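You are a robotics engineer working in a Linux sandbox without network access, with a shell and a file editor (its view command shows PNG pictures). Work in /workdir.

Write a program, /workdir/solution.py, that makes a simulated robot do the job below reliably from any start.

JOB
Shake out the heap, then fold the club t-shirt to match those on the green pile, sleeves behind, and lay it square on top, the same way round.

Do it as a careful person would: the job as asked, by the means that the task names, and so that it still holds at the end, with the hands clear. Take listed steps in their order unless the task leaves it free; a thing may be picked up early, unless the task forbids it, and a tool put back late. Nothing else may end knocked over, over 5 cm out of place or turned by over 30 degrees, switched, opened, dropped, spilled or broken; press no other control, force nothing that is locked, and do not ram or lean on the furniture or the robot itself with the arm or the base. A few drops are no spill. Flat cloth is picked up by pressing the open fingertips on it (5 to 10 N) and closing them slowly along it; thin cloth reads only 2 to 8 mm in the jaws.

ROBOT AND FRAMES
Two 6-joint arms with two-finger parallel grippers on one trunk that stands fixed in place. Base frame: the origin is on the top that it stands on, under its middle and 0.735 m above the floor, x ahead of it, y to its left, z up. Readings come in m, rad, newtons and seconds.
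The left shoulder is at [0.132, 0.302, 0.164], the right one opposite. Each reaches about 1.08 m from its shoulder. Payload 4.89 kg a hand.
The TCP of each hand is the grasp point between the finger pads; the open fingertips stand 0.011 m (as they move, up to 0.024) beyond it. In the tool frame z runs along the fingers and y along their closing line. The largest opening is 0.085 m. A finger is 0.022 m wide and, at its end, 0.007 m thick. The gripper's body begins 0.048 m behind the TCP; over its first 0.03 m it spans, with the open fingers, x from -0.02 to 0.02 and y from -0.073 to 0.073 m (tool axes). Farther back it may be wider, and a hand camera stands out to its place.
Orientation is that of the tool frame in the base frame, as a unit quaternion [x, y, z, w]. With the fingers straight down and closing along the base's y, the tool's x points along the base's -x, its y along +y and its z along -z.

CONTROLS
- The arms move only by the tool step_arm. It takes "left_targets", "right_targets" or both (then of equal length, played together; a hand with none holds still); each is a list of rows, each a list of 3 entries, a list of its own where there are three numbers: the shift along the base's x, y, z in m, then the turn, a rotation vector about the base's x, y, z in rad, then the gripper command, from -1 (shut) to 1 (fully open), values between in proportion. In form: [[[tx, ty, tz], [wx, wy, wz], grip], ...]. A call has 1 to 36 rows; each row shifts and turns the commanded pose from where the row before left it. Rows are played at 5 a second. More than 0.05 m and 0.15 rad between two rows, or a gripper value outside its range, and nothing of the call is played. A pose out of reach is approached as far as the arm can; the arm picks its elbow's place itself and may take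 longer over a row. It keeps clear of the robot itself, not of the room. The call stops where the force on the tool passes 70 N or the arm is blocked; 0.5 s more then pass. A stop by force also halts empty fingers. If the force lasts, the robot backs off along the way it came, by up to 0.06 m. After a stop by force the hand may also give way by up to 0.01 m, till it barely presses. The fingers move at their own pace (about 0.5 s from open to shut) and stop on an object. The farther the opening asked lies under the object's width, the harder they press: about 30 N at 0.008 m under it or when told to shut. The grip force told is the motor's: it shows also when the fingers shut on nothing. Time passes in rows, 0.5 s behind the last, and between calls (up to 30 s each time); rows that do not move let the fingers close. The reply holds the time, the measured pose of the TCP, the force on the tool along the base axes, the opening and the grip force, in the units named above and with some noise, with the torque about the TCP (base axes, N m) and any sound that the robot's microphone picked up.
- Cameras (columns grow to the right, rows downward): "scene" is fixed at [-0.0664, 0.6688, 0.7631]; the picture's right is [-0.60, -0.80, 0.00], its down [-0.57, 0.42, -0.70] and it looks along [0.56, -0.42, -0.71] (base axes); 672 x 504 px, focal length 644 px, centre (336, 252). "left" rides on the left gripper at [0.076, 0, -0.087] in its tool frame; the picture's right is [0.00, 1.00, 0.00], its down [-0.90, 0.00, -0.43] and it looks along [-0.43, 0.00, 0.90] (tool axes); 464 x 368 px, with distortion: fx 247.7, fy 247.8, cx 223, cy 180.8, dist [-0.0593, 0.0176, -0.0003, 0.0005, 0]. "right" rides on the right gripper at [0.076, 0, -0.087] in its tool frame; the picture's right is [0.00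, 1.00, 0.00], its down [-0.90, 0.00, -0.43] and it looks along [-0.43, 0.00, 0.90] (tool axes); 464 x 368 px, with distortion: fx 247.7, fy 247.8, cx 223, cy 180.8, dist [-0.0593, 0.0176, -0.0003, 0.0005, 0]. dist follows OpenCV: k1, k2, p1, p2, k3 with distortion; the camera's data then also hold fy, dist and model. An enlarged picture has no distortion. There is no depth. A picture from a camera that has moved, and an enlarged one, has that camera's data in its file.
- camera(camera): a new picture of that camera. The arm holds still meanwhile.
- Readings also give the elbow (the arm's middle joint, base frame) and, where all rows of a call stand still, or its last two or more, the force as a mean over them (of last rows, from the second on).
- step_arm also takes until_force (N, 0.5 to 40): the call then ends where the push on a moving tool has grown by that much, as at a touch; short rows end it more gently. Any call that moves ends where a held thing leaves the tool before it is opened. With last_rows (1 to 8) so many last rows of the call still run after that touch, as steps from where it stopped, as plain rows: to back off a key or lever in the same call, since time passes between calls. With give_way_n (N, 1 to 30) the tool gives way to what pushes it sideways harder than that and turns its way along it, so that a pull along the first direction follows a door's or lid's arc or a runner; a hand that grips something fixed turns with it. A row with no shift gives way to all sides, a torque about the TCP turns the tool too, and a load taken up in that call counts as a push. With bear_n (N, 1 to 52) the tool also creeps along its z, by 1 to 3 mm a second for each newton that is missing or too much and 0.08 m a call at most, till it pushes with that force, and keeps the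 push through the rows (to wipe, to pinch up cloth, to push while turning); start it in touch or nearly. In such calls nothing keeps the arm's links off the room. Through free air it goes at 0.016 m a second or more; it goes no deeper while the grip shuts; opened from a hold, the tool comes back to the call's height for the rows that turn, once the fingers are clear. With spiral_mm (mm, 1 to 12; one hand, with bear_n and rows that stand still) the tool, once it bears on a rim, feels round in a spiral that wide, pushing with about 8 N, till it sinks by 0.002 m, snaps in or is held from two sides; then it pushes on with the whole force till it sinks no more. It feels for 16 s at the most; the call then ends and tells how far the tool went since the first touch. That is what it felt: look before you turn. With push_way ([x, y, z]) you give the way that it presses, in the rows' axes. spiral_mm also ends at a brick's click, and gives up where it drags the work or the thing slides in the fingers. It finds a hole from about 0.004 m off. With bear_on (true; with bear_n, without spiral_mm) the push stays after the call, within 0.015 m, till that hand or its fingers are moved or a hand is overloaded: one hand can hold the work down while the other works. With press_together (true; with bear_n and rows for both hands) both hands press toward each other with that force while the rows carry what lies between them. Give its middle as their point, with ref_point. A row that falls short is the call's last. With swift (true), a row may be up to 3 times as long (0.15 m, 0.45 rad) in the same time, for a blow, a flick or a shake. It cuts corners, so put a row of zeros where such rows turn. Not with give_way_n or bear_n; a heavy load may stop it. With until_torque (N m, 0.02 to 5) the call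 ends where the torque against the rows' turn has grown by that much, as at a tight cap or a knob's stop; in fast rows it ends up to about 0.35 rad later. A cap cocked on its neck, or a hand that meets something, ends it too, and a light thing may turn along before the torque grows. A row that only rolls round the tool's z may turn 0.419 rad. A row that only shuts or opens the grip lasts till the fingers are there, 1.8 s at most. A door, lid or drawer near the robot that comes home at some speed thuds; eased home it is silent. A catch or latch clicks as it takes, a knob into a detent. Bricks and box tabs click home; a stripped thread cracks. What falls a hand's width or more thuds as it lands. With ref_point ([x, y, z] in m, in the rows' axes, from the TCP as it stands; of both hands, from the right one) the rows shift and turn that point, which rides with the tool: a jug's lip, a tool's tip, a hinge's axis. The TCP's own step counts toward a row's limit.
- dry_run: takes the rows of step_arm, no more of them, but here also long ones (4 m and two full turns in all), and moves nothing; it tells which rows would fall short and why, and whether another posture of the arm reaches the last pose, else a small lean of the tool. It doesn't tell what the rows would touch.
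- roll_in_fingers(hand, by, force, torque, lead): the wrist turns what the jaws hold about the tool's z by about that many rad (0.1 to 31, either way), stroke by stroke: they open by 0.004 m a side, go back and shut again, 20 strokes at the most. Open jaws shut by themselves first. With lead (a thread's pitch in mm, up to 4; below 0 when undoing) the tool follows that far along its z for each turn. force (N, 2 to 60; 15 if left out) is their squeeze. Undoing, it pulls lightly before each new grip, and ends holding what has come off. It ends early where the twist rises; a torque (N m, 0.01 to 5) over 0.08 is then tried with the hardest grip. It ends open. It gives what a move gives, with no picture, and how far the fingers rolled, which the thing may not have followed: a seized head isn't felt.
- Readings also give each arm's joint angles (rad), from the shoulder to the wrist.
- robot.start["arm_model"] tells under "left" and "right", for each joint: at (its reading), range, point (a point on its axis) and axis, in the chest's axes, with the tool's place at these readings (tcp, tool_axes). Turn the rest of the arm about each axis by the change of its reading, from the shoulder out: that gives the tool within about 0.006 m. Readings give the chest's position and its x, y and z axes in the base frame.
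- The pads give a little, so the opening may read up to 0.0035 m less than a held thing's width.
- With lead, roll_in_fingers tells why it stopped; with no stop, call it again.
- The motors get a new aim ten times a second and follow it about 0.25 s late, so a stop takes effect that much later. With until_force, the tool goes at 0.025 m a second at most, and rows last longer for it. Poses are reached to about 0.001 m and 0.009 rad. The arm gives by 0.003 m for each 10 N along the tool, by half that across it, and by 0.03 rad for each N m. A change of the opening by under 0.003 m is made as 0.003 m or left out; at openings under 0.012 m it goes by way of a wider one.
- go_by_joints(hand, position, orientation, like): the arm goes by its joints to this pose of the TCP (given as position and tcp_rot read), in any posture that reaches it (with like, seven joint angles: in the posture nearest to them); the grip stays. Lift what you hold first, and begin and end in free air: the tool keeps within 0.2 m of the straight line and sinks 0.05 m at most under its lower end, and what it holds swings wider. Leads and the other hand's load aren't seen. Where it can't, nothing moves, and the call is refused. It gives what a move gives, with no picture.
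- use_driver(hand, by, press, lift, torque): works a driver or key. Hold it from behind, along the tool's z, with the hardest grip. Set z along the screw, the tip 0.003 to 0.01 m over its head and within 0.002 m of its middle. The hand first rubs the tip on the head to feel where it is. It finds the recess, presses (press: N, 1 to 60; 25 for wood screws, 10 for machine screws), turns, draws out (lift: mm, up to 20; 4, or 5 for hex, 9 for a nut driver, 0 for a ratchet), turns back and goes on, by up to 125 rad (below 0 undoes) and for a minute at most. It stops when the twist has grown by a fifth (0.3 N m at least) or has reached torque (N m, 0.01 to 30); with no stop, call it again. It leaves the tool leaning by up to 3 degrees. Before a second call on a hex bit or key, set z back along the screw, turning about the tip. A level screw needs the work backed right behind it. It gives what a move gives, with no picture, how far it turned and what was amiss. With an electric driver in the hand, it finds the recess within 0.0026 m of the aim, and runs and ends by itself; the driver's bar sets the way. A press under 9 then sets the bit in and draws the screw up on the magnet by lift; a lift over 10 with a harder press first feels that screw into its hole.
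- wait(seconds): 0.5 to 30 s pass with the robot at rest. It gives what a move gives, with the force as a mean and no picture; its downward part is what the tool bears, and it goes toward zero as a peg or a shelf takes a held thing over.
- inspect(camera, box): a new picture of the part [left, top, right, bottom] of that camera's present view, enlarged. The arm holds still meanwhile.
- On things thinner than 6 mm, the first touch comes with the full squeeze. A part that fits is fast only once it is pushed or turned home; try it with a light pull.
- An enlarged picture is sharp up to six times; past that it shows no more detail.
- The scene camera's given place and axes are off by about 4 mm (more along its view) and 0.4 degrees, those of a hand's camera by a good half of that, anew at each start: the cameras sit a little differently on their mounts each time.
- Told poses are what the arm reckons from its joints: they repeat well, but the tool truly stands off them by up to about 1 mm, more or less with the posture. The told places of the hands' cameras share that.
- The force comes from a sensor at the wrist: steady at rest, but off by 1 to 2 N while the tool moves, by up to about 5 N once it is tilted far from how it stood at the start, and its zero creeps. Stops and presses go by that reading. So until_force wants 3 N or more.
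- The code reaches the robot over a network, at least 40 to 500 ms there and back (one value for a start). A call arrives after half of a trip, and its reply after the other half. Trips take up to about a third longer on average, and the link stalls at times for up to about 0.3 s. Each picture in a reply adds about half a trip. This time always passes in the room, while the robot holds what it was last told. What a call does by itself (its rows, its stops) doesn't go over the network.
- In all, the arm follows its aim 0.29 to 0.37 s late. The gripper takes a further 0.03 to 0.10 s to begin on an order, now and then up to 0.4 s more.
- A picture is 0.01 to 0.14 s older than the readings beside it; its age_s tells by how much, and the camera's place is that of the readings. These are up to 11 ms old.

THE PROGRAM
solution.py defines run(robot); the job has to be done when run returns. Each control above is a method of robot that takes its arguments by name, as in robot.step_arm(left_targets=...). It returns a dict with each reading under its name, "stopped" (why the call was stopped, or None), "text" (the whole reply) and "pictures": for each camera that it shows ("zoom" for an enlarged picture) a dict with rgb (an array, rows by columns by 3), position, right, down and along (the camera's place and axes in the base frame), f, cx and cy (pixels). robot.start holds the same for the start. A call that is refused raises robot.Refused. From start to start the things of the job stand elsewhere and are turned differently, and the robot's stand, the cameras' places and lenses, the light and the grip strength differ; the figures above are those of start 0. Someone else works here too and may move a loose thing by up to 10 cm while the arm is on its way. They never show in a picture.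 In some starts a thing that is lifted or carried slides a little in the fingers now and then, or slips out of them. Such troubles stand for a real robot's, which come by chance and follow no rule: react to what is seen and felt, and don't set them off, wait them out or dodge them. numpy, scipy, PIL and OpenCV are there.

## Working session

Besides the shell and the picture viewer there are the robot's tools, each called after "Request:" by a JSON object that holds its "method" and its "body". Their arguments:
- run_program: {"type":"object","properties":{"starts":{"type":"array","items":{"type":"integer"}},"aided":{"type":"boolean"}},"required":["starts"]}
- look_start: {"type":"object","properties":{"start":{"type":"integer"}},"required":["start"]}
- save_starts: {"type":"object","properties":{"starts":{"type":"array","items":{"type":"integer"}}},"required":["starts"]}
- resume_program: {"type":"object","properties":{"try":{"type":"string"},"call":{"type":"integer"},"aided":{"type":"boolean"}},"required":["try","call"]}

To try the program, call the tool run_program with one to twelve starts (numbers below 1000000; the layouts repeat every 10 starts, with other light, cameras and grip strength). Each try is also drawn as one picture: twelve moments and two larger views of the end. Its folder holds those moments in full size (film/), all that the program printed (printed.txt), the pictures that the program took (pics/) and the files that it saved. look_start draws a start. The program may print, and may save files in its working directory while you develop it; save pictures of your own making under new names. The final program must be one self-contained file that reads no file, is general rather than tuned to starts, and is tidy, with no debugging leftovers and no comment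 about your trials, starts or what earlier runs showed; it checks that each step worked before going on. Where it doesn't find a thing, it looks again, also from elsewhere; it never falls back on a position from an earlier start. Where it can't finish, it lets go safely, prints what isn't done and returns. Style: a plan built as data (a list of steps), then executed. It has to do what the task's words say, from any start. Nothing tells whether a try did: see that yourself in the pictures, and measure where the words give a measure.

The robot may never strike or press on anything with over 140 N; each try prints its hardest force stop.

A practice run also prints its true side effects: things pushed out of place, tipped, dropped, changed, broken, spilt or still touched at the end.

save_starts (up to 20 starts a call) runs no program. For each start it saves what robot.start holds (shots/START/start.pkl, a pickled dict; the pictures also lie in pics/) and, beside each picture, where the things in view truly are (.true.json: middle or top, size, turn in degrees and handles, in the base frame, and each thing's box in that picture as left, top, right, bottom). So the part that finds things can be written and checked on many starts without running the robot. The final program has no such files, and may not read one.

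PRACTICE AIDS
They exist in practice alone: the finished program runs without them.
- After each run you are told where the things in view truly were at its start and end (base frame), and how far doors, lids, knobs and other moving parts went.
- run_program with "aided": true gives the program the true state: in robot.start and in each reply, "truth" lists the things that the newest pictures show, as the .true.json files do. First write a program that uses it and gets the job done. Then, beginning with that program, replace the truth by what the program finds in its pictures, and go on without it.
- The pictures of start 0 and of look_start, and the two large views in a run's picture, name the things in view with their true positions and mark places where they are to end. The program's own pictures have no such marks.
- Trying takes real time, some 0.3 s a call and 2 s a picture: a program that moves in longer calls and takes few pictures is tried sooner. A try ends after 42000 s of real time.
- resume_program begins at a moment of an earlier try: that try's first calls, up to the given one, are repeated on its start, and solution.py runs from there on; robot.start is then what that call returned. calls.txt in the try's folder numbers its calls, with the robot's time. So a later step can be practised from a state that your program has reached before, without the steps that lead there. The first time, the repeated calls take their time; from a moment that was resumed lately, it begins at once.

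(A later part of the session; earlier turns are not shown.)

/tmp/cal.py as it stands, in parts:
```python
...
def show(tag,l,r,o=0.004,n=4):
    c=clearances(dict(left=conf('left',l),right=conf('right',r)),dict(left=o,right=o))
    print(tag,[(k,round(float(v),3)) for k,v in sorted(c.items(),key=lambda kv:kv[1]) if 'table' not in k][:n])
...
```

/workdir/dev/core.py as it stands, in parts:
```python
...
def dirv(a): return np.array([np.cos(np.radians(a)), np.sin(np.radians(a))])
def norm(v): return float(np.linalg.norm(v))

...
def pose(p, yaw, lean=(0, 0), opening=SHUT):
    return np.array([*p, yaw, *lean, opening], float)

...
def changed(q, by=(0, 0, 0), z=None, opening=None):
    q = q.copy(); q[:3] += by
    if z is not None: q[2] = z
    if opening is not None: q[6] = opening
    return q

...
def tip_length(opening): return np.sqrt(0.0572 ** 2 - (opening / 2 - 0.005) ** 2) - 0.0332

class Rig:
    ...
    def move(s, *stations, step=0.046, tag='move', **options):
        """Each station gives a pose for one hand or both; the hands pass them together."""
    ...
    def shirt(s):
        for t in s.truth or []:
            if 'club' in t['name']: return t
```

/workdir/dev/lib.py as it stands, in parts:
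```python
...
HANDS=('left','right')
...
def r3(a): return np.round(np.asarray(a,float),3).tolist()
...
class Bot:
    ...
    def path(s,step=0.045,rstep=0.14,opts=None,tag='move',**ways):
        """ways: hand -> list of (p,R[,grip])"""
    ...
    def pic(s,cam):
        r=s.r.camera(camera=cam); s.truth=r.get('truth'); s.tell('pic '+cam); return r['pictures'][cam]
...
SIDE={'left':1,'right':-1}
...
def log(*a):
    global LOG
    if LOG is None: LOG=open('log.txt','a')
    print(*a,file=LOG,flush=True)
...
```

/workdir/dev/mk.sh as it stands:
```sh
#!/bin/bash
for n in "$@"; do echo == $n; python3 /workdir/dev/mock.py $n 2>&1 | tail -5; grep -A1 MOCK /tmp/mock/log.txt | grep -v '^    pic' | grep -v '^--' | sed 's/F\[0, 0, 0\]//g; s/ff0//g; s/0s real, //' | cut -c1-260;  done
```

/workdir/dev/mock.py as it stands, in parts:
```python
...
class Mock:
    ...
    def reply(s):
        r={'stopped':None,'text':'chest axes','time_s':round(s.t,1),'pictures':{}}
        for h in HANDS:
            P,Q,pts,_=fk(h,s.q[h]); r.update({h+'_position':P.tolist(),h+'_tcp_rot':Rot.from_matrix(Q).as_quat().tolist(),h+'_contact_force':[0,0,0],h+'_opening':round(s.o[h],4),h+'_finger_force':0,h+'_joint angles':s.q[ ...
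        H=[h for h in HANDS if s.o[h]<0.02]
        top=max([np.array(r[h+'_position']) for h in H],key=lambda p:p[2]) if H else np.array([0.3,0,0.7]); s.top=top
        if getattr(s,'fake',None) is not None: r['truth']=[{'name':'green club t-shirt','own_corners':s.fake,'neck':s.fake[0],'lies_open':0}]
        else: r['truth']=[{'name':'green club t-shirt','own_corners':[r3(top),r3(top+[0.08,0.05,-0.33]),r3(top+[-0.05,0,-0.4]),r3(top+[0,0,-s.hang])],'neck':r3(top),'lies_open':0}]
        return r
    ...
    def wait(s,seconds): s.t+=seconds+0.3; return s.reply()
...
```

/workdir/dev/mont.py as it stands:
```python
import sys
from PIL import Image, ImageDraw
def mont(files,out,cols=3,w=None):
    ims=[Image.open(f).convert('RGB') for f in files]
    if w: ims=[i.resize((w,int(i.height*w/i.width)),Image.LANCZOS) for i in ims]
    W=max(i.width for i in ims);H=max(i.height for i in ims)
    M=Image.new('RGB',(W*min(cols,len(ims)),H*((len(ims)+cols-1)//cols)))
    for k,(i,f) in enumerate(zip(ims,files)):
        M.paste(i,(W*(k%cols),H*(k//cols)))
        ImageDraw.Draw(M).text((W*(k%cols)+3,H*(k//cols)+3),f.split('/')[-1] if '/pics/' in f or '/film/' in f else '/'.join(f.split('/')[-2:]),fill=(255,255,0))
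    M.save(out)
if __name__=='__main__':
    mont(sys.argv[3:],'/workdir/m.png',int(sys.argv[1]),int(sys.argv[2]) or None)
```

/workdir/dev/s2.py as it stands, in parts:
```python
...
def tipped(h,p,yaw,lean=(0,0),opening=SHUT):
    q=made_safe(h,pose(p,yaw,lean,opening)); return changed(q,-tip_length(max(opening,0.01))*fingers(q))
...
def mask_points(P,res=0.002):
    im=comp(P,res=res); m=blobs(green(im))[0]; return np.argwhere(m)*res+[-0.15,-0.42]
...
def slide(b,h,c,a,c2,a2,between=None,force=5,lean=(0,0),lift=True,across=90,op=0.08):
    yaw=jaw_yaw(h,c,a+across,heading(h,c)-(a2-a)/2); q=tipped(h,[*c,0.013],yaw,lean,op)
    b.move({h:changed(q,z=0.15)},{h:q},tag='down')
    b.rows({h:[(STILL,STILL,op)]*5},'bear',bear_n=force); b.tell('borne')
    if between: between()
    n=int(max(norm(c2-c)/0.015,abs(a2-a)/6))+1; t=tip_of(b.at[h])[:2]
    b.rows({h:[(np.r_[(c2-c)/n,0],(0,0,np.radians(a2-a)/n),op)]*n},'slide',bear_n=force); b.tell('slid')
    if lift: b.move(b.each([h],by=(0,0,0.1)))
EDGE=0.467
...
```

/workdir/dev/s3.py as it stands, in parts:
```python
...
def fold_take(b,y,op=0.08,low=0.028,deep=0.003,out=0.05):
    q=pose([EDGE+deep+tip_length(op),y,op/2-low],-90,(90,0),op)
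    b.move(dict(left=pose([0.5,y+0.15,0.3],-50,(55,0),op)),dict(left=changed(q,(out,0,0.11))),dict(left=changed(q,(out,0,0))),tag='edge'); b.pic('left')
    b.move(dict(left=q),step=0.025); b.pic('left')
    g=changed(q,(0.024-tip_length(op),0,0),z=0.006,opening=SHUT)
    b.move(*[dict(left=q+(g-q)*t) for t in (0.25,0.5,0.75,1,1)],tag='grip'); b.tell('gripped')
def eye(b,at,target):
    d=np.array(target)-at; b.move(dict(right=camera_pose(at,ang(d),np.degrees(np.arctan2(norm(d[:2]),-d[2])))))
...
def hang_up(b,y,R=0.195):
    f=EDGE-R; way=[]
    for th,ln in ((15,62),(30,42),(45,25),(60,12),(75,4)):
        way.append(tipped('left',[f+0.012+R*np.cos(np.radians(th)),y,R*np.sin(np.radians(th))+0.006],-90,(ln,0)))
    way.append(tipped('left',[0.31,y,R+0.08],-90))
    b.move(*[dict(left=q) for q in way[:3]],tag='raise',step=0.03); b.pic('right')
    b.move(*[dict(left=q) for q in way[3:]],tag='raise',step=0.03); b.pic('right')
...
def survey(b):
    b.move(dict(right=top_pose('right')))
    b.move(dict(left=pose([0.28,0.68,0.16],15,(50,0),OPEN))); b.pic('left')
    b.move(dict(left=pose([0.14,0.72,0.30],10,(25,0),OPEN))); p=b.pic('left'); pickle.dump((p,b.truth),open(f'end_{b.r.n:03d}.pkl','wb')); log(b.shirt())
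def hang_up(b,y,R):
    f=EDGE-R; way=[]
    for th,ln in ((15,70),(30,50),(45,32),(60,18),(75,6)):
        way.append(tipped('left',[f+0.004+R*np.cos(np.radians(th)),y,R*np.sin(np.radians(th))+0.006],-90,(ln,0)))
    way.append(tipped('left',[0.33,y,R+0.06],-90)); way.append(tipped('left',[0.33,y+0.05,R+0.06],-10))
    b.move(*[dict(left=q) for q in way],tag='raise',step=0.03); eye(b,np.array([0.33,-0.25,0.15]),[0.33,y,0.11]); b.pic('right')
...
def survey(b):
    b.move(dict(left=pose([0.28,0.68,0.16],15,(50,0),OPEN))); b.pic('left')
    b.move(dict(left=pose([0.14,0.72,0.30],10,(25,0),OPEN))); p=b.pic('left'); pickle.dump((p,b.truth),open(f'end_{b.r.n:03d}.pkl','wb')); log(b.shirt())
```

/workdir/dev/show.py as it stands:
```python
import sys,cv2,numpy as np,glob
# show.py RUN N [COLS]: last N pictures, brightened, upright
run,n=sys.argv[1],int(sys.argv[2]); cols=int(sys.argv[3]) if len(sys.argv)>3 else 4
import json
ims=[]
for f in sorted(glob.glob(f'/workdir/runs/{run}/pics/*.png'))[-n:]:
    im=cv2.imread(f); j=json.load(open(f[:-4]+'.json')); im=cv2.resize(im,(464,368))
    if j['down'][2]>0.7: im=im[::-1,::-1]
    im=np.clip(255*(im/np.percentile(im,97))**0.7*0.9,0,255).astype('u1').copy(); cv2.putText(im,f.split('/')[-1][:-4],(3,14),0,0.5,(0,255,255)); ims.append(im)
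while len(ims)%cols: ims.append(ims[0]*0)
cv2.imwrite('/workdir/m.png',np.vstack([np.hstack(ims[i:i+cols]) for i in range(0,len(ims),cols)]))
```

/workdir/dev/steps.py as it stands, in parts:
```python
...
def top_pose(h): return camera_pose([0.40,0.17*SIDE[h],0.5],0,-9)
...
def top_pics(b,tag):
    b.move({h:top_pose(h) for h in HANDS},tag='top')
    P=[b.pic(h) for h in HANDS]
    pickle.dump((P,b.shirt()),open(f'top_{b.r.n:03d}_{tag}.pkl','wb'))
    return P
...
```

View /workdir/m.png

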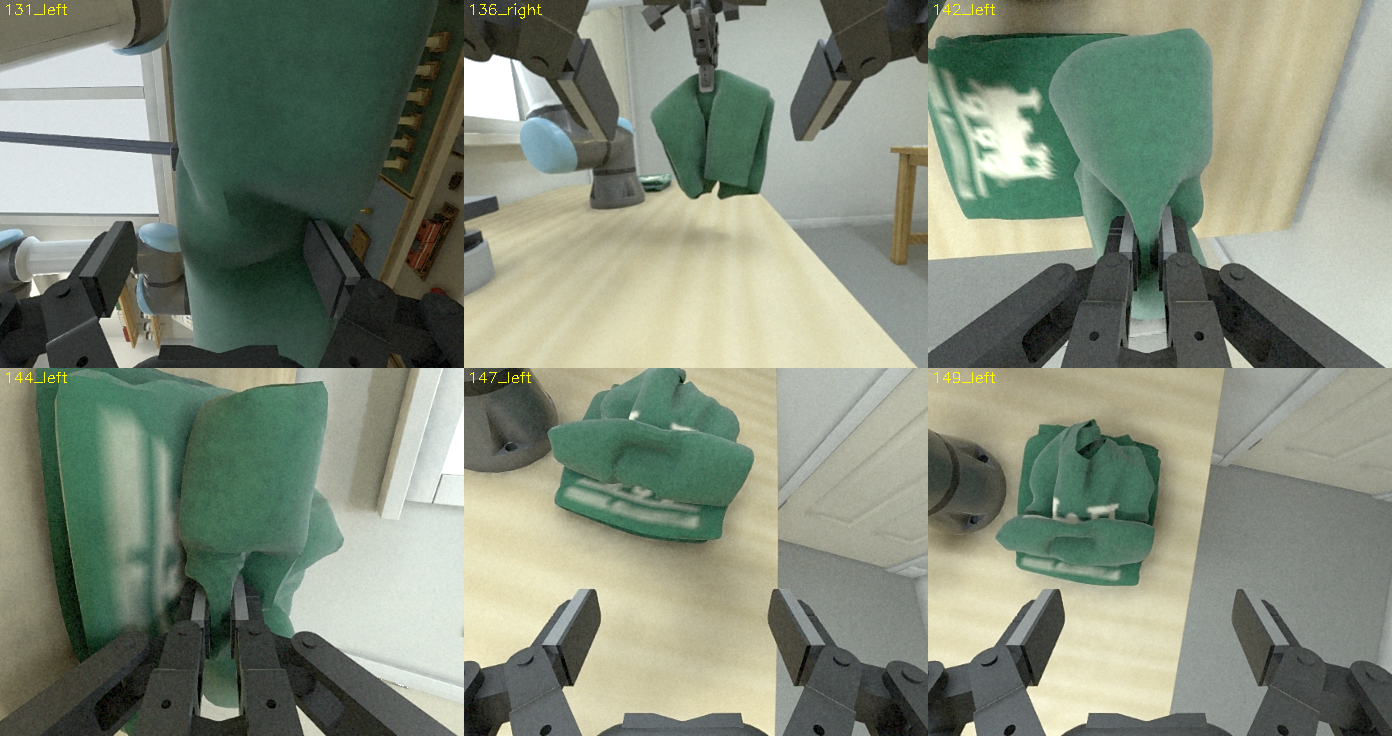

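```bash
cd /workdir
cat >> dev/s3.py <<'E'
def side_take(b,y,op=0.08,low=0.035,deep=0.003,out=0.045):
    q=pose([EDGE+deep+tip_length(op),y,op/2-low],90,(90,0),op)
    b.move(dict(left=pose([0.5,y+0.15,0.3],60,(55,0),op)),dict(left=changed(q,(out,0,0.1))),dict(left=changed(q,(out,0,0))),tag='edge'); b.pic('left')
    b.move(dict(left=q),step=0.025)
    g=changed(q,(0.024-tip_length(op),0,0),z=0.007,opening=SHUT); up=changed(q,z=op/2+0.002)
    b.move(*[dict(left=k) for k in ((q+up)/2,up,up+(g-up)*0.33,up+(g-up)*0.66,g,g)],tag='grip'); b.pic('left')
def side_hang(b,y,R):
    f=EDGE-R; way=[]
    for th,ln in ((15,70),(30,50),(45,32),(60,18),(75,6)):
        way.append(tipped('left',[f+0.004+R*np.cos(np.radians(th)),y,R*np.sin(np.radians(th))+0.006],90,(ln,0)))
    way.append(tipped('left',[0.33,y,R+0.06],90)); way.append(tipped('left',[0.33,y+0.05,R+0.07],10))
    b.move(*[dict(left=q) for q in way],tag='raise',step=0.03); b.pic('right')
def side_drape(b,pc,fw,R,deep,lean=78):
    yaw=ang(fw); T=0.041; z=T+R+0.035; FREE[0]=60; s0=-0.10; sd=dirv(yaw+90)
    way=[tipped('left',[0.36,0.4,z],0),tipped('left',[0.33,pc[1]+0.02,z],yaw),tipped('left',[*(pc+0.03*sd),z],yaw,10*sd),tipped('left',[*(pc+(s0+0.035)*sd),z-0.01],yaw,25*sd)]
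    b.move(*[dict(left=q) for q in way],tag='carry',step=0.035); b.r.wait(seconds=1); b.pic('left')
    e=0.107-deep
    way=[tipped('left',[*(pc+s*sd),T+h],yaw,ln*sd) for s,h,ln in ((s0+0.03,R-0.005,28),(s0+0.06,R-0.035,35),(s0+0.11,R-0.085,48),(e-0.02,0.04,65),(e,0.012,lean))]
    b.move(*[dict(left=q) for q in way[:2]],tag='drape',step=0.02); b.pic('left')
    b.move(*[dict(left=q) for q in way[2:]],tag='drape',step=0.025); b.pic('left')
    q=b.at['left']; o=changed(q,(0,0,0.011),opening=0.026)
    b.move(dict(left=o),dict(left=o),dict(left=o),dict(left=changed(o,np.r_[(deep+0.02)*sd,0.0])),dict(left=changed(o,np.r_[0.07*sd,0.11])),tag='letgo',step=0.02); FREE[0]=0
    b.move(dict(left=pose([0.14,0.72,0.30],10,(25,0),OPEN))); p=b.pic('left'); pickle.dump((p,b.truth),open(f'end_{b.r.n:03d}.pkl','wb')); log(b.shirt())
    b.move(dict(left=pose([0.28,0.68,0.16],15,(50,0),OPEN))); b.pic('left')
E
cat > solution.py <<'E'
import sys; sys.path.insert(0,'/workdir/dev')
from s3 import *
def run(robot):
    b=Rig(robot); MOCK=os.environ.get('START')
    if MOCK: b.move({h:top_pose(h) for h in HANDS})
    c,a=np.array([0.20,-0.118]),-97.0
    b.move(dict(left=changed(top_pose('left'),(0,0.2,0)))); slide(b,'right',c,a,np.array([EDGE+0.043-0.107,0.10]),-88,across=0); b.move(dict(right=top_pose('right'))); P=top_pics(b,'over')
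    pts=np.array([[0.47,-0.02],[0.47,0.22]]) if MOCK else mask_points(P); y=np.percentile(pts[pts[:,0]>0.40][:,1],[1,99]).mean(); log('y',y,pts[:,0].max())
    pc,fw=np.array([0.057,0.632]),dirv(2)
    eye(b,np.array([0.33,-0.27,0.15]),[0.33,y,0.11])
    side_take(b,y); side_hang(b,y,0.175); side_drape(b,pc,fw,0.18,0.034)
    print('real',round(time.time()-b.t0),'calls',b.r.n)
E
bash dev/mk.sh 0; grep -v pic /tmp/mock/log.txt | cut -c1-140
```

```text
== 0
real 2 calls 30
[c1 0s 2.4] move  l:[.413,.17,.385][0,35,0] F[0,0,0] o.085 r:[.413,-.17,.385][0,35,0] F[0,0,0] o.085
[c2 0s 4.2] move  l:[.413,.37,.385][0,34,0] F[0,0,0] o.085
[c3 0s 7.0] down  r:[.2,-.118,.025][-7,0,0] F[0,0,0] o.08
[c4 0s 8.8] bear  r:[.2,-.118,.025][-7,0,0] F[0,0,0] o.08
    borne [[.3,.0,.7],[.38,.05,.37],[.25,.0,.3],[.3,.0,.23]] [.3,.0,.7] 0 None
[c5 0s 13.6] slide  r:[.403,.1,.025][2,0,0] F[0,0,0] o.08
    slid [[.3,.0,.7],[.38,.05,.37],[.25,.0,.3],[.3,.0,.23]] [.3,.0,.7] 0 None
[c6 0s 15.0] move  r:[.403,.1,.125][2,0,0] F[0,0,0] o.08
[c7 1s 17.6] move  r:[.413,-.17,.385][0,34,0] F[0,0,0] o.085
[c8 1s 19.4] top  l:[.413,.17,.385][0,34,0] F[0,0,0] o.085 r:[.413,-.17,.385][0,34,0] F[0,0,0] o.085
y 0.09999999999999999 0.47
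[c11 1s 24.2] move  r:[.33,-.156,.169][90,5,-53] F[0,0,0] o.085
[c12 1s 28.4] edge  l:[.527,.1,.005][90,90,0] F[0,0,0] o.08
[c14 1s 30.0] move  l:[.482,.1,.005][90,90,0] F[0,0,0] o.08
[c15 1s 32.0] grip  l:[.494,.1,.007][90,90,0] F[0,0,0] o.004
[c17 1s 38.4] raise  l:[.33,.15,.269][10,0,0] F[0,0,0] o.004
[c19 1s 45.0] carry  l:[.059,.577,.268][2,-1,25] F[0,0,0] o.004
[c22 1s 48.5] drape  l:[.058,.606,.206][2,-1,35] F[0,0,0] o.004
[c24 2s 51.7] drape  l:[.054,.728,.058][2,-3,78] F[0,0,0] o.004
[c26 2s 55.3] letgo  l:[.051,.798,.179][2,-3,78] F[0,0,0] o.026
[c27 2s 58.3] move  l:[.14,.72,.3][10,25,0] F[0,0,0] o.085
{'name': 'green club t-shirt', 'own_corners': [[0.3, 0.0, 0.7], [0.38, 0.05, 0.37], [0.25, 0.0, 0.3], [0.3, 0.0, 0.23]], 'neck': [0.3, 0.0, 
[c29 2s 60.5] move  l:[.28,.68,.16][15,50,0] F[0,0,0] o.085
```

Request:
{"method": "resume_program", "body": {"try": "014_start0", "call": 74, "aided": true}}

```text
start 0: the program ran to its end; ended at 292 s after 29 calls; force stops 0; side effects: none; picture: runs/017_start0/film.png
truly, at the start (base frame, m): green club t-shirt middle [0.289, 0.454, 0.03], its own corners (two of the hem, then the upper outer ends) [[0.24, 0.516, 0.002], [0.264, 0.437, 0.005], [0.229, 0.392, 0.001], [0.298, 0.558, 0.001]], the middle of its top edge [0.354, 0.375, 0.009], 17% lying open
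truly, at the end (base frame, m): green club t-shirt middle [0.079, 0.645, 0.062], its own corners (two of the hem, then the upper outer ends) [[0.073, 0.673, 0.048], [-0.004, 0.648, 0.043], [0.029, 0.61, 0.073], [0.21, 0.632, 0.005]], the middle of its top edge [-0.02, 0.603, 0.045], 21% lying open; folded green t-shirt middle [0.057, 0.633, 0.031], turned 92.0 degrees; folded green t-shirt middle [0.049, 0.627, 0.01], turned 89.0 degrees
real 453 calls 29
```

```bash
cd /workdir; r=$(ls runs | tail -1); cut -c1-330 runs/$r/log.txt; python3 dev/show.py $r 9 3
```

```text
[c1 1s 233.9] move  l:[.412,.37,.385][0,34,0] F[1.0,-.1,.7] o.084
[c2 13s 237.4] down  r:[.2,-.118,.026][-7,0,0] F[.1,.4,.2] o.0792
[c3 33s 239.3] bear  r:[.2,-.118,.022][-7,0,0] F[.7,-.2,3.2] o.0792
    borne [[.137,-.222,.007],[.213,-.212,.005],[.166,-.152,.013],[.238,-.145,.004]] [.189,-.236,.002] .29 .038
[c4 93s 244.2] slide  r:[.404,.1,.021][2,0,0] F[-1.2,-1.6,5.6] o.0797
    slid [[.36,-.014,.007],[.429,.008,.005],[.376,.06,.012],[.447,.078,.004]] [.41,-.019,.002] .26 .038
[c5 109s 245.6] move  r:[.404,.1,.119][2,0,0] F[.1,.3,-.1] o.0788
[c6 115s 248.3] move  r:[.413,-.169,.385][0,35,0] F[.9,-1.2,-.4] o.0848
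[c7 116s 250.2] top  l:[.414,.17,.385][0,34,0] F[1.3,.6,.5] o.084 r:[.414,-.17,.385][0,35,0] F[1.1,-1.1,-.5] o.0848
    pic left [[.359,-.015,.007],[.434,.007,.004],[.377,.059,.016],[.448,.077,.004]] [.411,-.021,.002] .26 .038
    pic right [[.359,-.015,.007],[.434,.007,.004],[.377,.059,.016],[.448,.077,.004]] [.411,-.021,.002] .26 .038
y 0.10900000000000001 0.508
[c10 120s 255.0] move  r:[.329,-.157,.169][89,6,-53] F[-2.5,3.4,-.1] o.0848
[c11 123s 259.3] edge  l:[.527,.11,.005][90,90,0] F[1.8,2.2,.0] o.0808
    pic left [[.359,-.015,.007],[.434,.007,.004],[.377,.059,.016],[.448,.077,.004]] [.411,-.021,.002] .26 .038
[c13 129s 260.9] move  l:[.482,.109,.005][90,90,0] F[3.2,1.9,-.5] o.0812
[c14 155s 263.0] grip  l:[.494,.109,.009][90,91,0] F[4.3,1.7,8.0] o.0076
    pic left [[.361,-.015,.007],[.439,.007,.005],[.379,.059,.016],[.451,.076,.006]] [.416,-.019,.002] .26 .039
[c16 242s 269.5] raise  l:[.329,.158,.266][10,0,1] F[-.9,-.2,-.3] o.0071
    pic right [[.267,.198,.011],[.244,.175,.191],[.287,.156,.147],[.323,.157,.023]] [.22,.167,.156] .13 .286
[c18 318s 275.9] carry  l:[.059,.577,.268][2,-1,25] F[-.1,.3,-1.1] o.0069
    pic left [[.068,.665,.052],[.004,.604,.178],[.036,.575,.15],[.21,.631,.006]] [-.018,.581,.138] .16 .285
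[c21 365s 279.9] drape  l:[.058,.606,.205][2,-1,35] F[-.1,-1.2,-1.2] o.0069
    pic left [[.068,.665,.052],[.017,.622,.107],[.03,.564,.092],[.212,.633,.008]] [-.011,.596,.075] .16 .221
[c23 415s 283.1] drape  l:[.054,.728,.058][2,-2,78] F[.2,-.4,-.3] o.0064
    pic left [[.074,.673,.045],[-.004,.648,.042],[.028,.613,.073],[.21,.631,.005]] [-.02,.605,.046] .21 .106
[c25 448s 286.7] letgo  l:[.052,.798,.179][2,-2,78] F[.3,.2,-2.5] o.0265
[c26 450s 289.8] move  l:[.139,.721,.3][10,25,0] F[.4,-.3,.1] o.0853
    pic left [[.073,.673,.048],[-.004,.648,.043],[.029,.61,.073],[.21,.632,.005]] [-.02,.603,.045] .21 .107
{'name': 'green club t-shirt', 'centre': [0.079, 0.645, 0.062], 'corners': [[0.233, 0.603, 0.006], [0.151, 0.743, 0.055], [-0.052, 0.669, 0.075], [0.004, 0.571, 0.043]], 'top_z': 0.107, 'own_corners': [[0.073, 0.673, 0.048], [-0.004, 0.648, 0.043], [0.029, 0.61, 0.073], [0.21, 0.632, 0.005]], 'lies_open': 0.21, 'neck': [-0.02, 0
[c28 453s 292.0] move  l:[.281,.679,.16][15,50,0] F[1.1,.6,.5] o.0853
    pic left [[.073,.673,.048],[-.004,.648,.043],[.029,.61,.073],[.21,.632,.005]] [-.02,.603,.045] .21 .107
```

View /workdir/m.png

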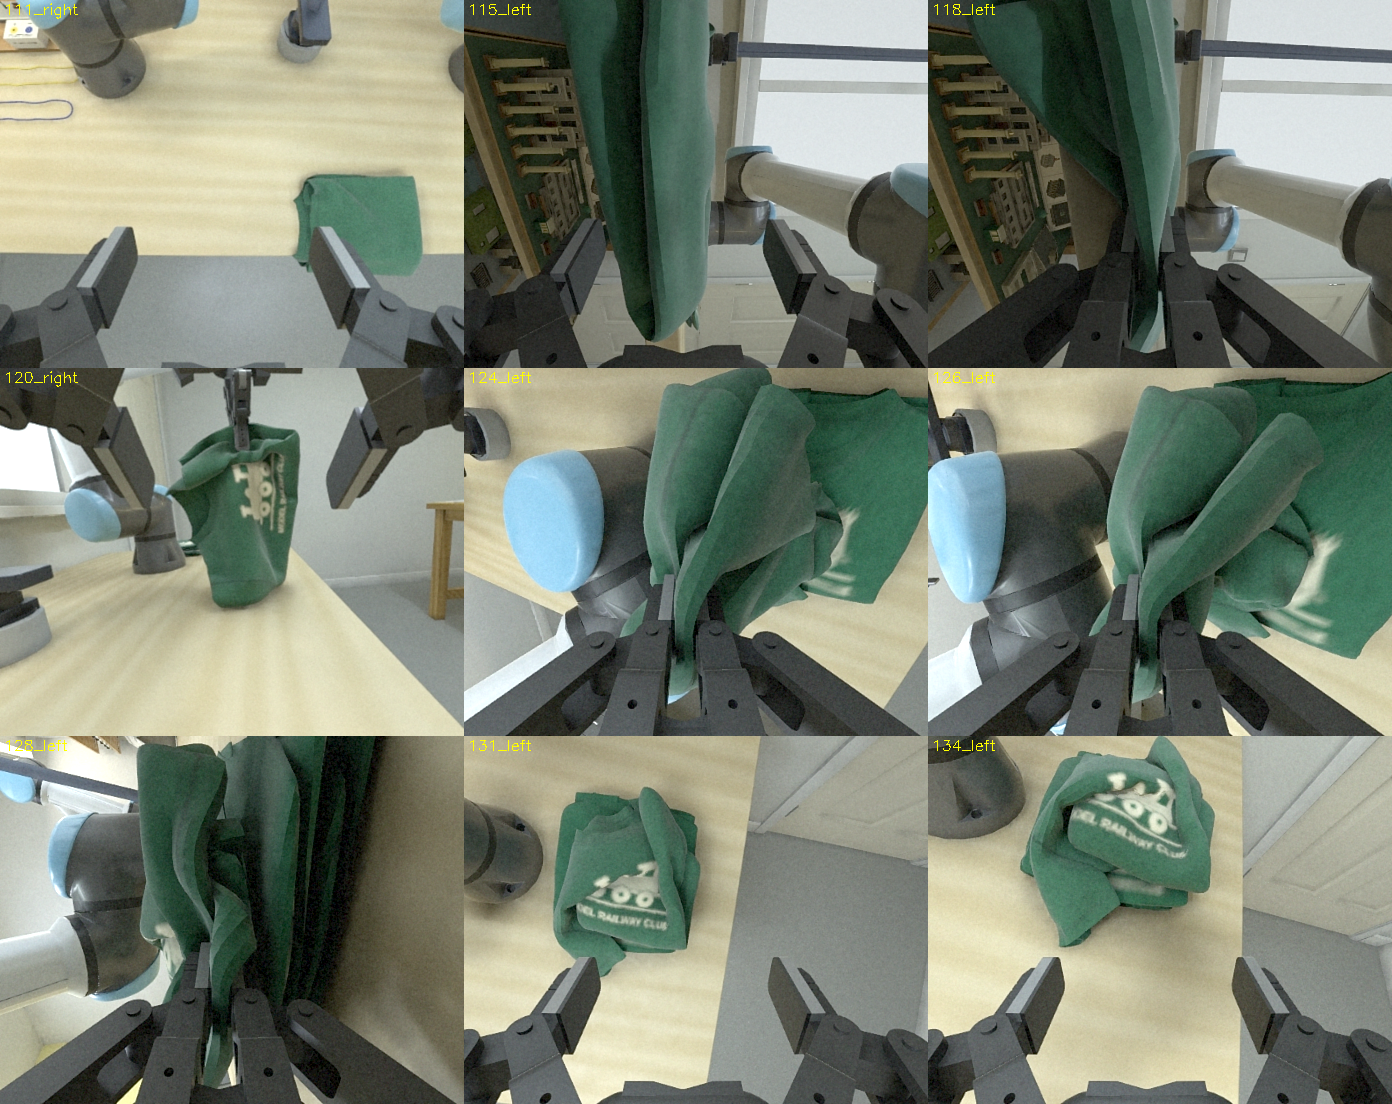

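```bash
cd /workdir
cat >> dev/s3.py <<'E'
def state(b,tag):
    b.pic('left'); t=b.shirt(); C=np.array(t['corners']); o=np.array(t['own_corners'])
    log('  ==',tag,'open',t['lies_open'],'top',t['top_z'],'hem gap',round(abs(o[0,1]-o[1,1]),3),'neck',t['neck'],'quad',r3(C[:,:2]))
def lay_variants(b,pc,fw,R,deep,V):
    yaw=90+ang(fw); T=0.041; z=T+R+0.035; FREE[0]=40; sd=dirv(yaw); e=0.122-deep
    P=lambda s,h,ln,w=0,dy=0: dict(left=tipped('left',[*(pc+s*fw+w*sd),T+h],yaw+dy,ln*dirv(ang(fw)+dy)))
    way=[tipped('left',[0.37,0.3,z],10),tipped('left',[0.34,0.55,z],50),tipped('left',[*(pc+0.15*fw),z],yaw)]
    b.move(*[dict(left=q) for q in way],tag='carry',step=0.035)
    base=[(-0.11,R+0.01,0),(-0.095,R-0.015,8),(-0.05,R-0.055,22),(0.0,R-0.10,40),(e-0.025,0.045,62),(e,0.012,78)]
    for k,v in enumerate(V):
        if k: b.move(P(e-0.03,0.08,50),P(-0.03,R-0.02,15),P(-0.06,R+0.035,0),step=0.035,tag='lift')
        b.move(P(-0.11,R+0.03,0),step=0.03); b.r.wait(seconds=0.7); state(b,'hung')
        if v=='plain': b.move(*[P(*k) for k in base],step=0.025,tag=v)
        if v=='wiggle':
            B=np.array(base); t=np.linspace(0,5,15); pts=np.array([np.interp(t,np.arange(6),B[:,i]) for i in range(3)]).T
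            b.move(*[P(*p,w=0 if i in(0,1,14) else 0.022*(-1)**i) for i,p in enumerate(pts)],step=0.025,tag=v)
        if v=='back':
            b.move(*[P(*k) for k in base[:4]],P(e+0.01,0.04,65),P(e+0.045,0.008,85),step=0.025,tag=v); state(b,'over'); b.move(P(e-0.005,0.008,85),step=0.015,tag=v)
        if v=='press':
            b.move(*[P(*k) for k in ((-0.11,R+0.01,0),(-0.10,R-0.02,12),(-0.07,R-0.065,35),(-0.025,R-0.115,55),(e-0.045,0.04,72),(e,0.012,82))],step=0.025,tag=v)
        state(b,v)
        if v=='plain':
            b.move(*[P(e,0.012,78,w=0.012*i,dy=14*i) for i in (1,-1,1,-1,0)],step=0.025,tag='yaw'); state(b,'yawed')
    q=b.at['left']; o=changed(q,(0,0,0.011),opening=0.026)
    b.move(dict(left=o),dict(left=o),dict(left=o),dict(left=changed(o,np.r_[(deep+0.02)*fw,0.0])),dict(left=changed(o,np.r_[0.08*fw,0.11])),tag='letgo',step=0.02); FREE[0]=0
E
cat > solution.py <<'E'
import sys; sys.path.insert(0,'/workdir/dev')
from s3 import *
def run(robot):
    b=Rig(robot); MOCK=os.environ.get('START'); y=0.109
    if MOCK: b.move({h:top_pose(h) for h in HANDS}); fold_take(b,y)
    pc,fw=np.array([0.057,0.632]),dirv(2)
    hang_up(b,y,0.2); b.move(dict(right=top_pose('right'))); lay_variants(b,pc,fw,0.205,0.036,['plain','back','press','wiggle']); survey(b)
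    print('real',round(time.time()-b.t0),'calls',b.r.n)
E
sed -i "s/'own_corners':\[r3(top),r3(top+\[0.08/'top_z':0,'corners':[r3(top)]*4,'own_corners':[r3(top),r3(top+[0.08/" dev/mock.py; bash dev/mk.sh 0; sed -n '96,99p' runs/015_start0/calls.txt
```

```text
== 0
real 3 calls 43
96 273.5 s camera
97 275.6 s step_arm
98 278.5 s step_arm
99 278.7 s camera
```

Request:
{"method": "resume_program", "body": {"try": "015_start0", "call": 97, "aided": true}}

```text
start 0: the program ran to its end; ended at 355 s after 37 calls; force stops 2, the hardest at 108 N; side effects: none; picture: runs/018_start0/film.png
truly, at the start (base frame, m): green club t-shirt middle [0.289, 0.454, 0.03], its own corners (two of the hem, then the upper outer ends) [[0.24, 0.516, 0.002], [0.264, 0.437, 0.005], [0.229, 0.392, 0.001], [0.298, 0.558, 0.001]], the middle of its top edge [0.354, 0.375, 0.009], 17% lying open
truly, at the end (base frame, m): green club t-shirt middle [0.049, 0.634, 0.06], its own corners (two of the hem, then the upper outer ends) [[-0.035, 0.581, 0.05], [-0.001, 0.681, 0.047], [-0.067, 0.69, 0.018], [0.019, 0.67, 0.065]], the middle of its top edge [-0.046, 0.621, 0.043], 26% lying open; folded green t-shirt middle [0.062, 0.63, 0.031], turned 91.0 degrees
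real 1166 calls 37
```

```bash
cd /workdir; r=$(ls runs | tail -1); grep -E '==|SHORT|STOP' runs/$r/log.txt | cut -c1-330 ; f=($(ls runs/$r/pics/*.png | tail -13)); python3 dev/mont.py 4 400 ${f[0]} ${f[2]} ${f[3]} ${f[6]} ${f[8]} ${f[10]} ${f[11]} ${f[12]}; python3 -c "
import cv2,numpy as np
im=cv2.imread('m.png'); cv2.imwrite('m.png',np.clip(255*(im/170.)**0.7,0,255).astype('u1'))"
```

```text
  == hung open 0.09 top 0.321 hem gap 0.088 neck [-0.093, 0.616, 0.077] quad [[-0.045, 0.547], [-0.004, 0.683], [-0.113, 0.689], [-0.092, 0.545]]
  == plain open 0.24 top 0.099 hem gap 0.082 neck [-0.049, 0.621, 0.071] quad [[0.156, 0.573], [0.142, 0.718], [-0.021, 0.725], [-0.034, 0.535]]
  == yawed open 0.24 top 0.097 hem gap 0.085 neck [-0.048, 0.619, 0.067] quad [[0.162, 0.572], [0.15, 0.715], [-0.014, 0.727], [-0.03, 0.532]]
  == hung open 0.09 top 0.319 hem gap 0.095 neck [-0.104, 0.627, 0.079] quad [[-0.016, 0.553], [-0.025, 0.728], [-0.121, 0.661], [-0.07, 0.544]]
[c17 666s 317.5] back STOP stopped in row 18 (left hand): the force on the tool passed its limit at 74 N (the reading l:[.21,.638,.054][92,83,3] F[.2,2.4,.3] o.0036
  == over open 0.25 top 0.092 hem gap 0.103 neck [-0.01, 0.625, 0.063] quad [[0.23, 0.62], [0.092, 0.76], [-0.039, 0.7], [0.002, 0.537]]
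[c19 691s 319.3] back STOP stopped in row 4 (left hand): the force on the tool passed its limit at 108 N (the reading l:[.191,.636,.054][91,83,3] F[2.2,3.2,-1.7] o.0036
   SHORT left 0.029 0.034 ['stopped in row 4 (left hand): the force on the tool passed its limit at 108 N (the readings are from after the stop); the commanded pose is now the measured one']
  == back open 0.25 top 0.091 hem gap 0.103 neck [-0.015, 0.627, 0.057] quad [[0.2, 0.593], [0.174, 0.718], [-0.039, 0.702], [-0.008, 0.542]]
  == hung open 0.1 top 0.318 hem gap 0.087 neck [-0.093, 0.626, 0.077] quad [[-0.003, 0.573], [-0.038, 0.738], [-0.122, 0.638], [-0.068, 0.543]]
  == press open 0.24 top 0.092 hem gap 0.101 neck [-0.047, 0.613, 0.053] quad [[0.186, 0.617], [0.146, 0.706], [-0.075, 0.695], [-0.04, 0.535]]
  == hung open 0.1 top 0.318 hem gap 0.082 neck [-0.092, 0.624, 0.077] quad [[0.001, 0.587], [-0.035, 0.733], [-0.128, 0.643], [-0.063, 0.54]]
  == wiggle open 0.26 top 0.093 hem gap 0.099 neck [-0.046, 0.621, 0.042] quad [[0.182, 0.61], [0.141, 0.703], [-0.087, 0.696], [-0.039, 0.524]]
```

View /workdir/m.png

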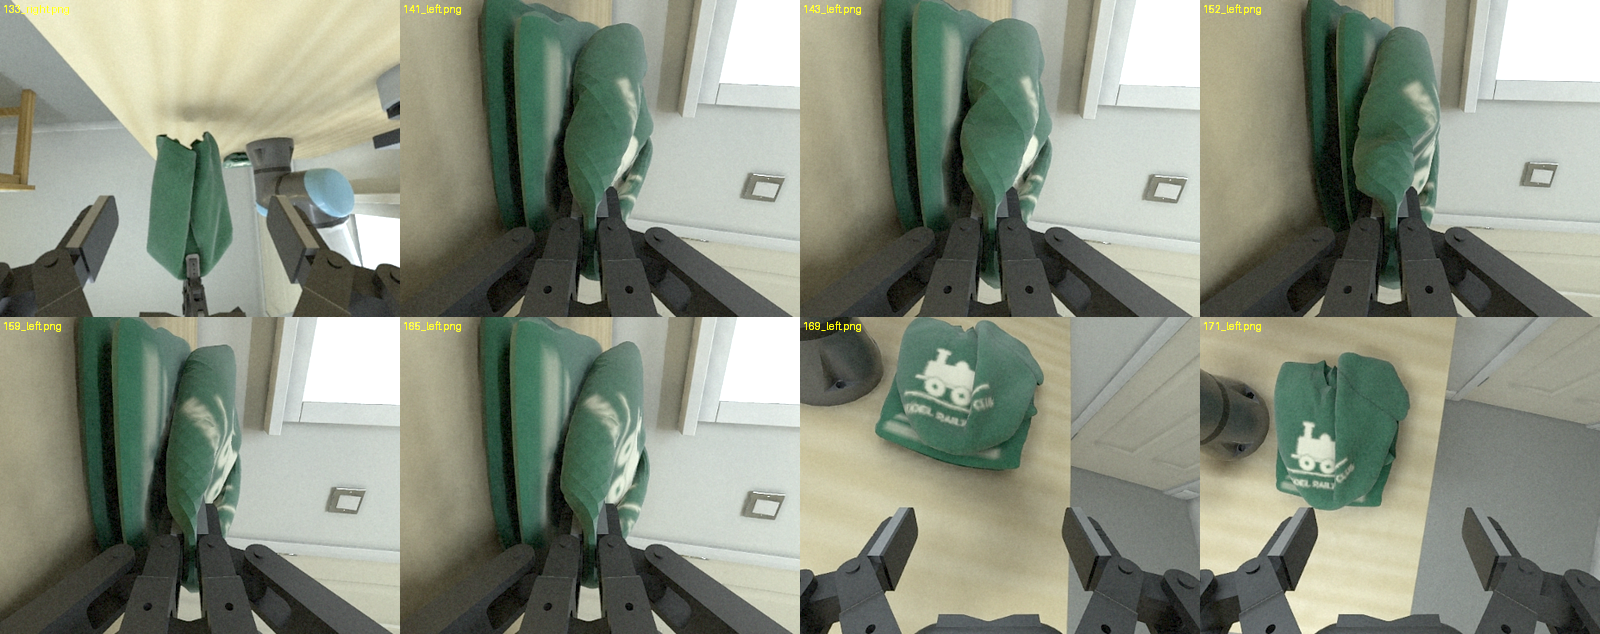

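```bash
cd /workdir
cat > solution.py <<'E'
import sys; sys.path.insert(0,'/workdir/dev')
from s3 import *
def st(b,tag):
    b.pic('right'); t=b.shirt(); C=np.array(t['corners']); o=np.array(t['own_corners'])
    log('  ==',tag,'open',t['lies_open'],'top',t['top_z'],'hem gap',round(norm(o[0]-o[1]),3),'neck',t['neck'],'quad',r3(C[:,:2]))
def run(robot):
    b=Rig(robot); MOCK=os.environ.get('START'); y=0.109
    if MOCK: b.move({h:top_pose(h) for h in HANDS}); fold_take(b,y)
    eye(b,np.array([0.42,-0.38,0.36]),[0.3,0.1,0.05])
    pv=np.array([0.305,y]); r=0.168
    P=lambda a,p,z,ln: dict(left=tipped('left',[*p,z],-90+a,ln*dirv(a)))
    b.move(dict(left=changed(b.at['left'],(0.003,0,0.02))),*[P(a,pv+(r+0.002+a*0.0002)*dirv(a),0.03,72) for a in range(0,91,15)],step=0.025,tag='turn'); st(b,'turned')
    b.move(P(90,pv+[0,r+0.06],0.03,72),step=0.025); st(b,'dragged')
    R=0.192; hinge=pv[1]+r+0.06-0.2
    F=lambda th,ln: P(90,[pv[0],hinge+R*np.cos(np.radians(th))],R*np.sin(np.radians(th))+0.008,ln)
    b.move(F(20,62),F(40,45),F(60,27),F(75,12),F(90,0),step=0.025,tag='up'); st(b,'standing')
    b.move(F(105,-12),F(120,-25),F(140,-42),F(160,-55),P(90,[pv[0],hinge-0.205],0.018,-58),step=0.025,tag='over'); st(b,'over')
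    q=b.at['left']; o=changed(q,(0,0,0.009),opening=0.026)
    b.move(dict(left=o),dict(left=o),dict(left=o),dict(left=changed(o,(0,-0.045,0))),dict(left=changed(o,(0,-0.045,0.1))),tag='letgo',step=0.02)
    b.move(dict(left=top_pose('left'))); top_pics(b,'end'); st(b,'end')
    print('real',round(time.time()-b.t0),'calls',b.r.n)
E
bash dev/mk.sh 0
```

```text
== 0
real 1 calls 21
   MOCK near {'L.w1-R.knuckle': -0.004, 'L.fore-R.knuckle': 0.011, 'L.w2-R.knuckle': 0.011, 'L.w1-R.hand': 0.022}
[c16 1s 33.0] letgo  l:[.305,-.133,.14][0,0,-58] F[0,0,0] o.026
   MOCK near {'L.w2-R.knuckle': -0.005, 'L.hand-R.hand': 0.005, 'L.hand-R.knuckle': -0.016, 'L.w2-R.hand': 0.022, 'L.hand-R.box': 0.022}
[c17 1s 35.6] move  l:[.413,.17,.385][0,34,0] F[0,0,0] o.085
```

```bash
cd /workdir; sed -i "s/st(b,'standing')/st(b,'standing'); eye(b,np.array([0.47,-0.60,0.45]),[0.3,0.0,0.0])/" solution.py; bash dev/mk.sh 0
```

```text
== 0
real 1 calls 22
   MOCK near {'L.cam-R.shoulder': 0.019}
[c17 1s 35.0] letgo  l:[.305,-.133,.14][0,0,-58] F[0,0,0] o.026
```

Request:
{"method": "resume_program", "body": {"try": "015_start0", "call": 97, "aided": true}}

```text
start 0: the program ran to its end; ended at 307 s after 16 calls; force stops 1, the hardest at 72 N; side effects: none; picture: runs/019_start0/film.png
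truly, at the start (base frame, m): green club t-shirt middle [0.289, 0.454, 0.03], its own corners (two of the hem, then the upper outer ends) [[0.24, 0.516, 0.002], [0.264, 0.437, 0.005], [0.229, 0.392, 0.001], [0.298, 0.558, 0.001]], the middle of its top edge [0.354, 0.375, 0.009], 17% lying open
truly, at the end (base frame, m): green club t-shirt middle [0.314, 0.003, 0.017], its own corners (two of the hem, then the upper outer ends) [[0.236, 0.094, 0.011], [0.338, 0.102, 0.009], [0.286, 0.069, 0.016], [0.357, 0.047, 0.018]], the middle of its top edge [0.312, 0.124, 0.006], 27% lying open
real 315 calls 16
```

```bash
cd /workdir; r=$(ls runs | tail -1); grep -E '==|SHORT|STOP' runs/$r/log.txt | cut -c1-330 ; python3 dev/show.py $r 7 4
```

```text
[c2 126s 282.6] turn STOP stopped in row 22 (left hand): the force on the tool passed its limit at 72 N (the reading l:[.346,.311,.038][-10,20,67] F[.9,.7,-2.2] o.0041
   SHORT left 0.034 0.263 ['stopped in row 22 (left hand): the force on the tool passed its limit at 72 N (the readings are from after the stop); the commanded pose is now the measured one']
  == turned open 0.27 top 0.049 hem gap 0.078 neck [0.329, 0.103, 0.002] quad [[0.439, 0.327], [0.261, 0.347], [0.238, 0.125], [0.444, 0.106]]
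  == dragged open 0.27 top 0.054 hem gap 0.078 neck [0.302, 0.148, 0.002] quad [[0.403, 0.378], [0.224, 0.391], [0.211, 0.165], [0.417, 0.157]]
  == standing open 0.09 top 0.244 hem gap 0.075 neck [0.303, 0.141, 0.002] quad [[0.379, 0.153], [0.364, 0.209], [0.22, 0.175], [0.307, 0.072]]
  == over open 0.26 top 0.046 hem gap 0.101 neck [0.311, 0.124, 0.008] quad [[0.404, -0.105], [0.42, 0.122], [0.216, 0.119], [0.253, -0.11]]
  == end open 0.27 top 0.049 hem gap 0.102 neck [0.312, 0.124, 0.006] quad [[0.421, 0.123], [0.216, 0.119], [0.24, -0.102], [0.406, -0.106]]
```

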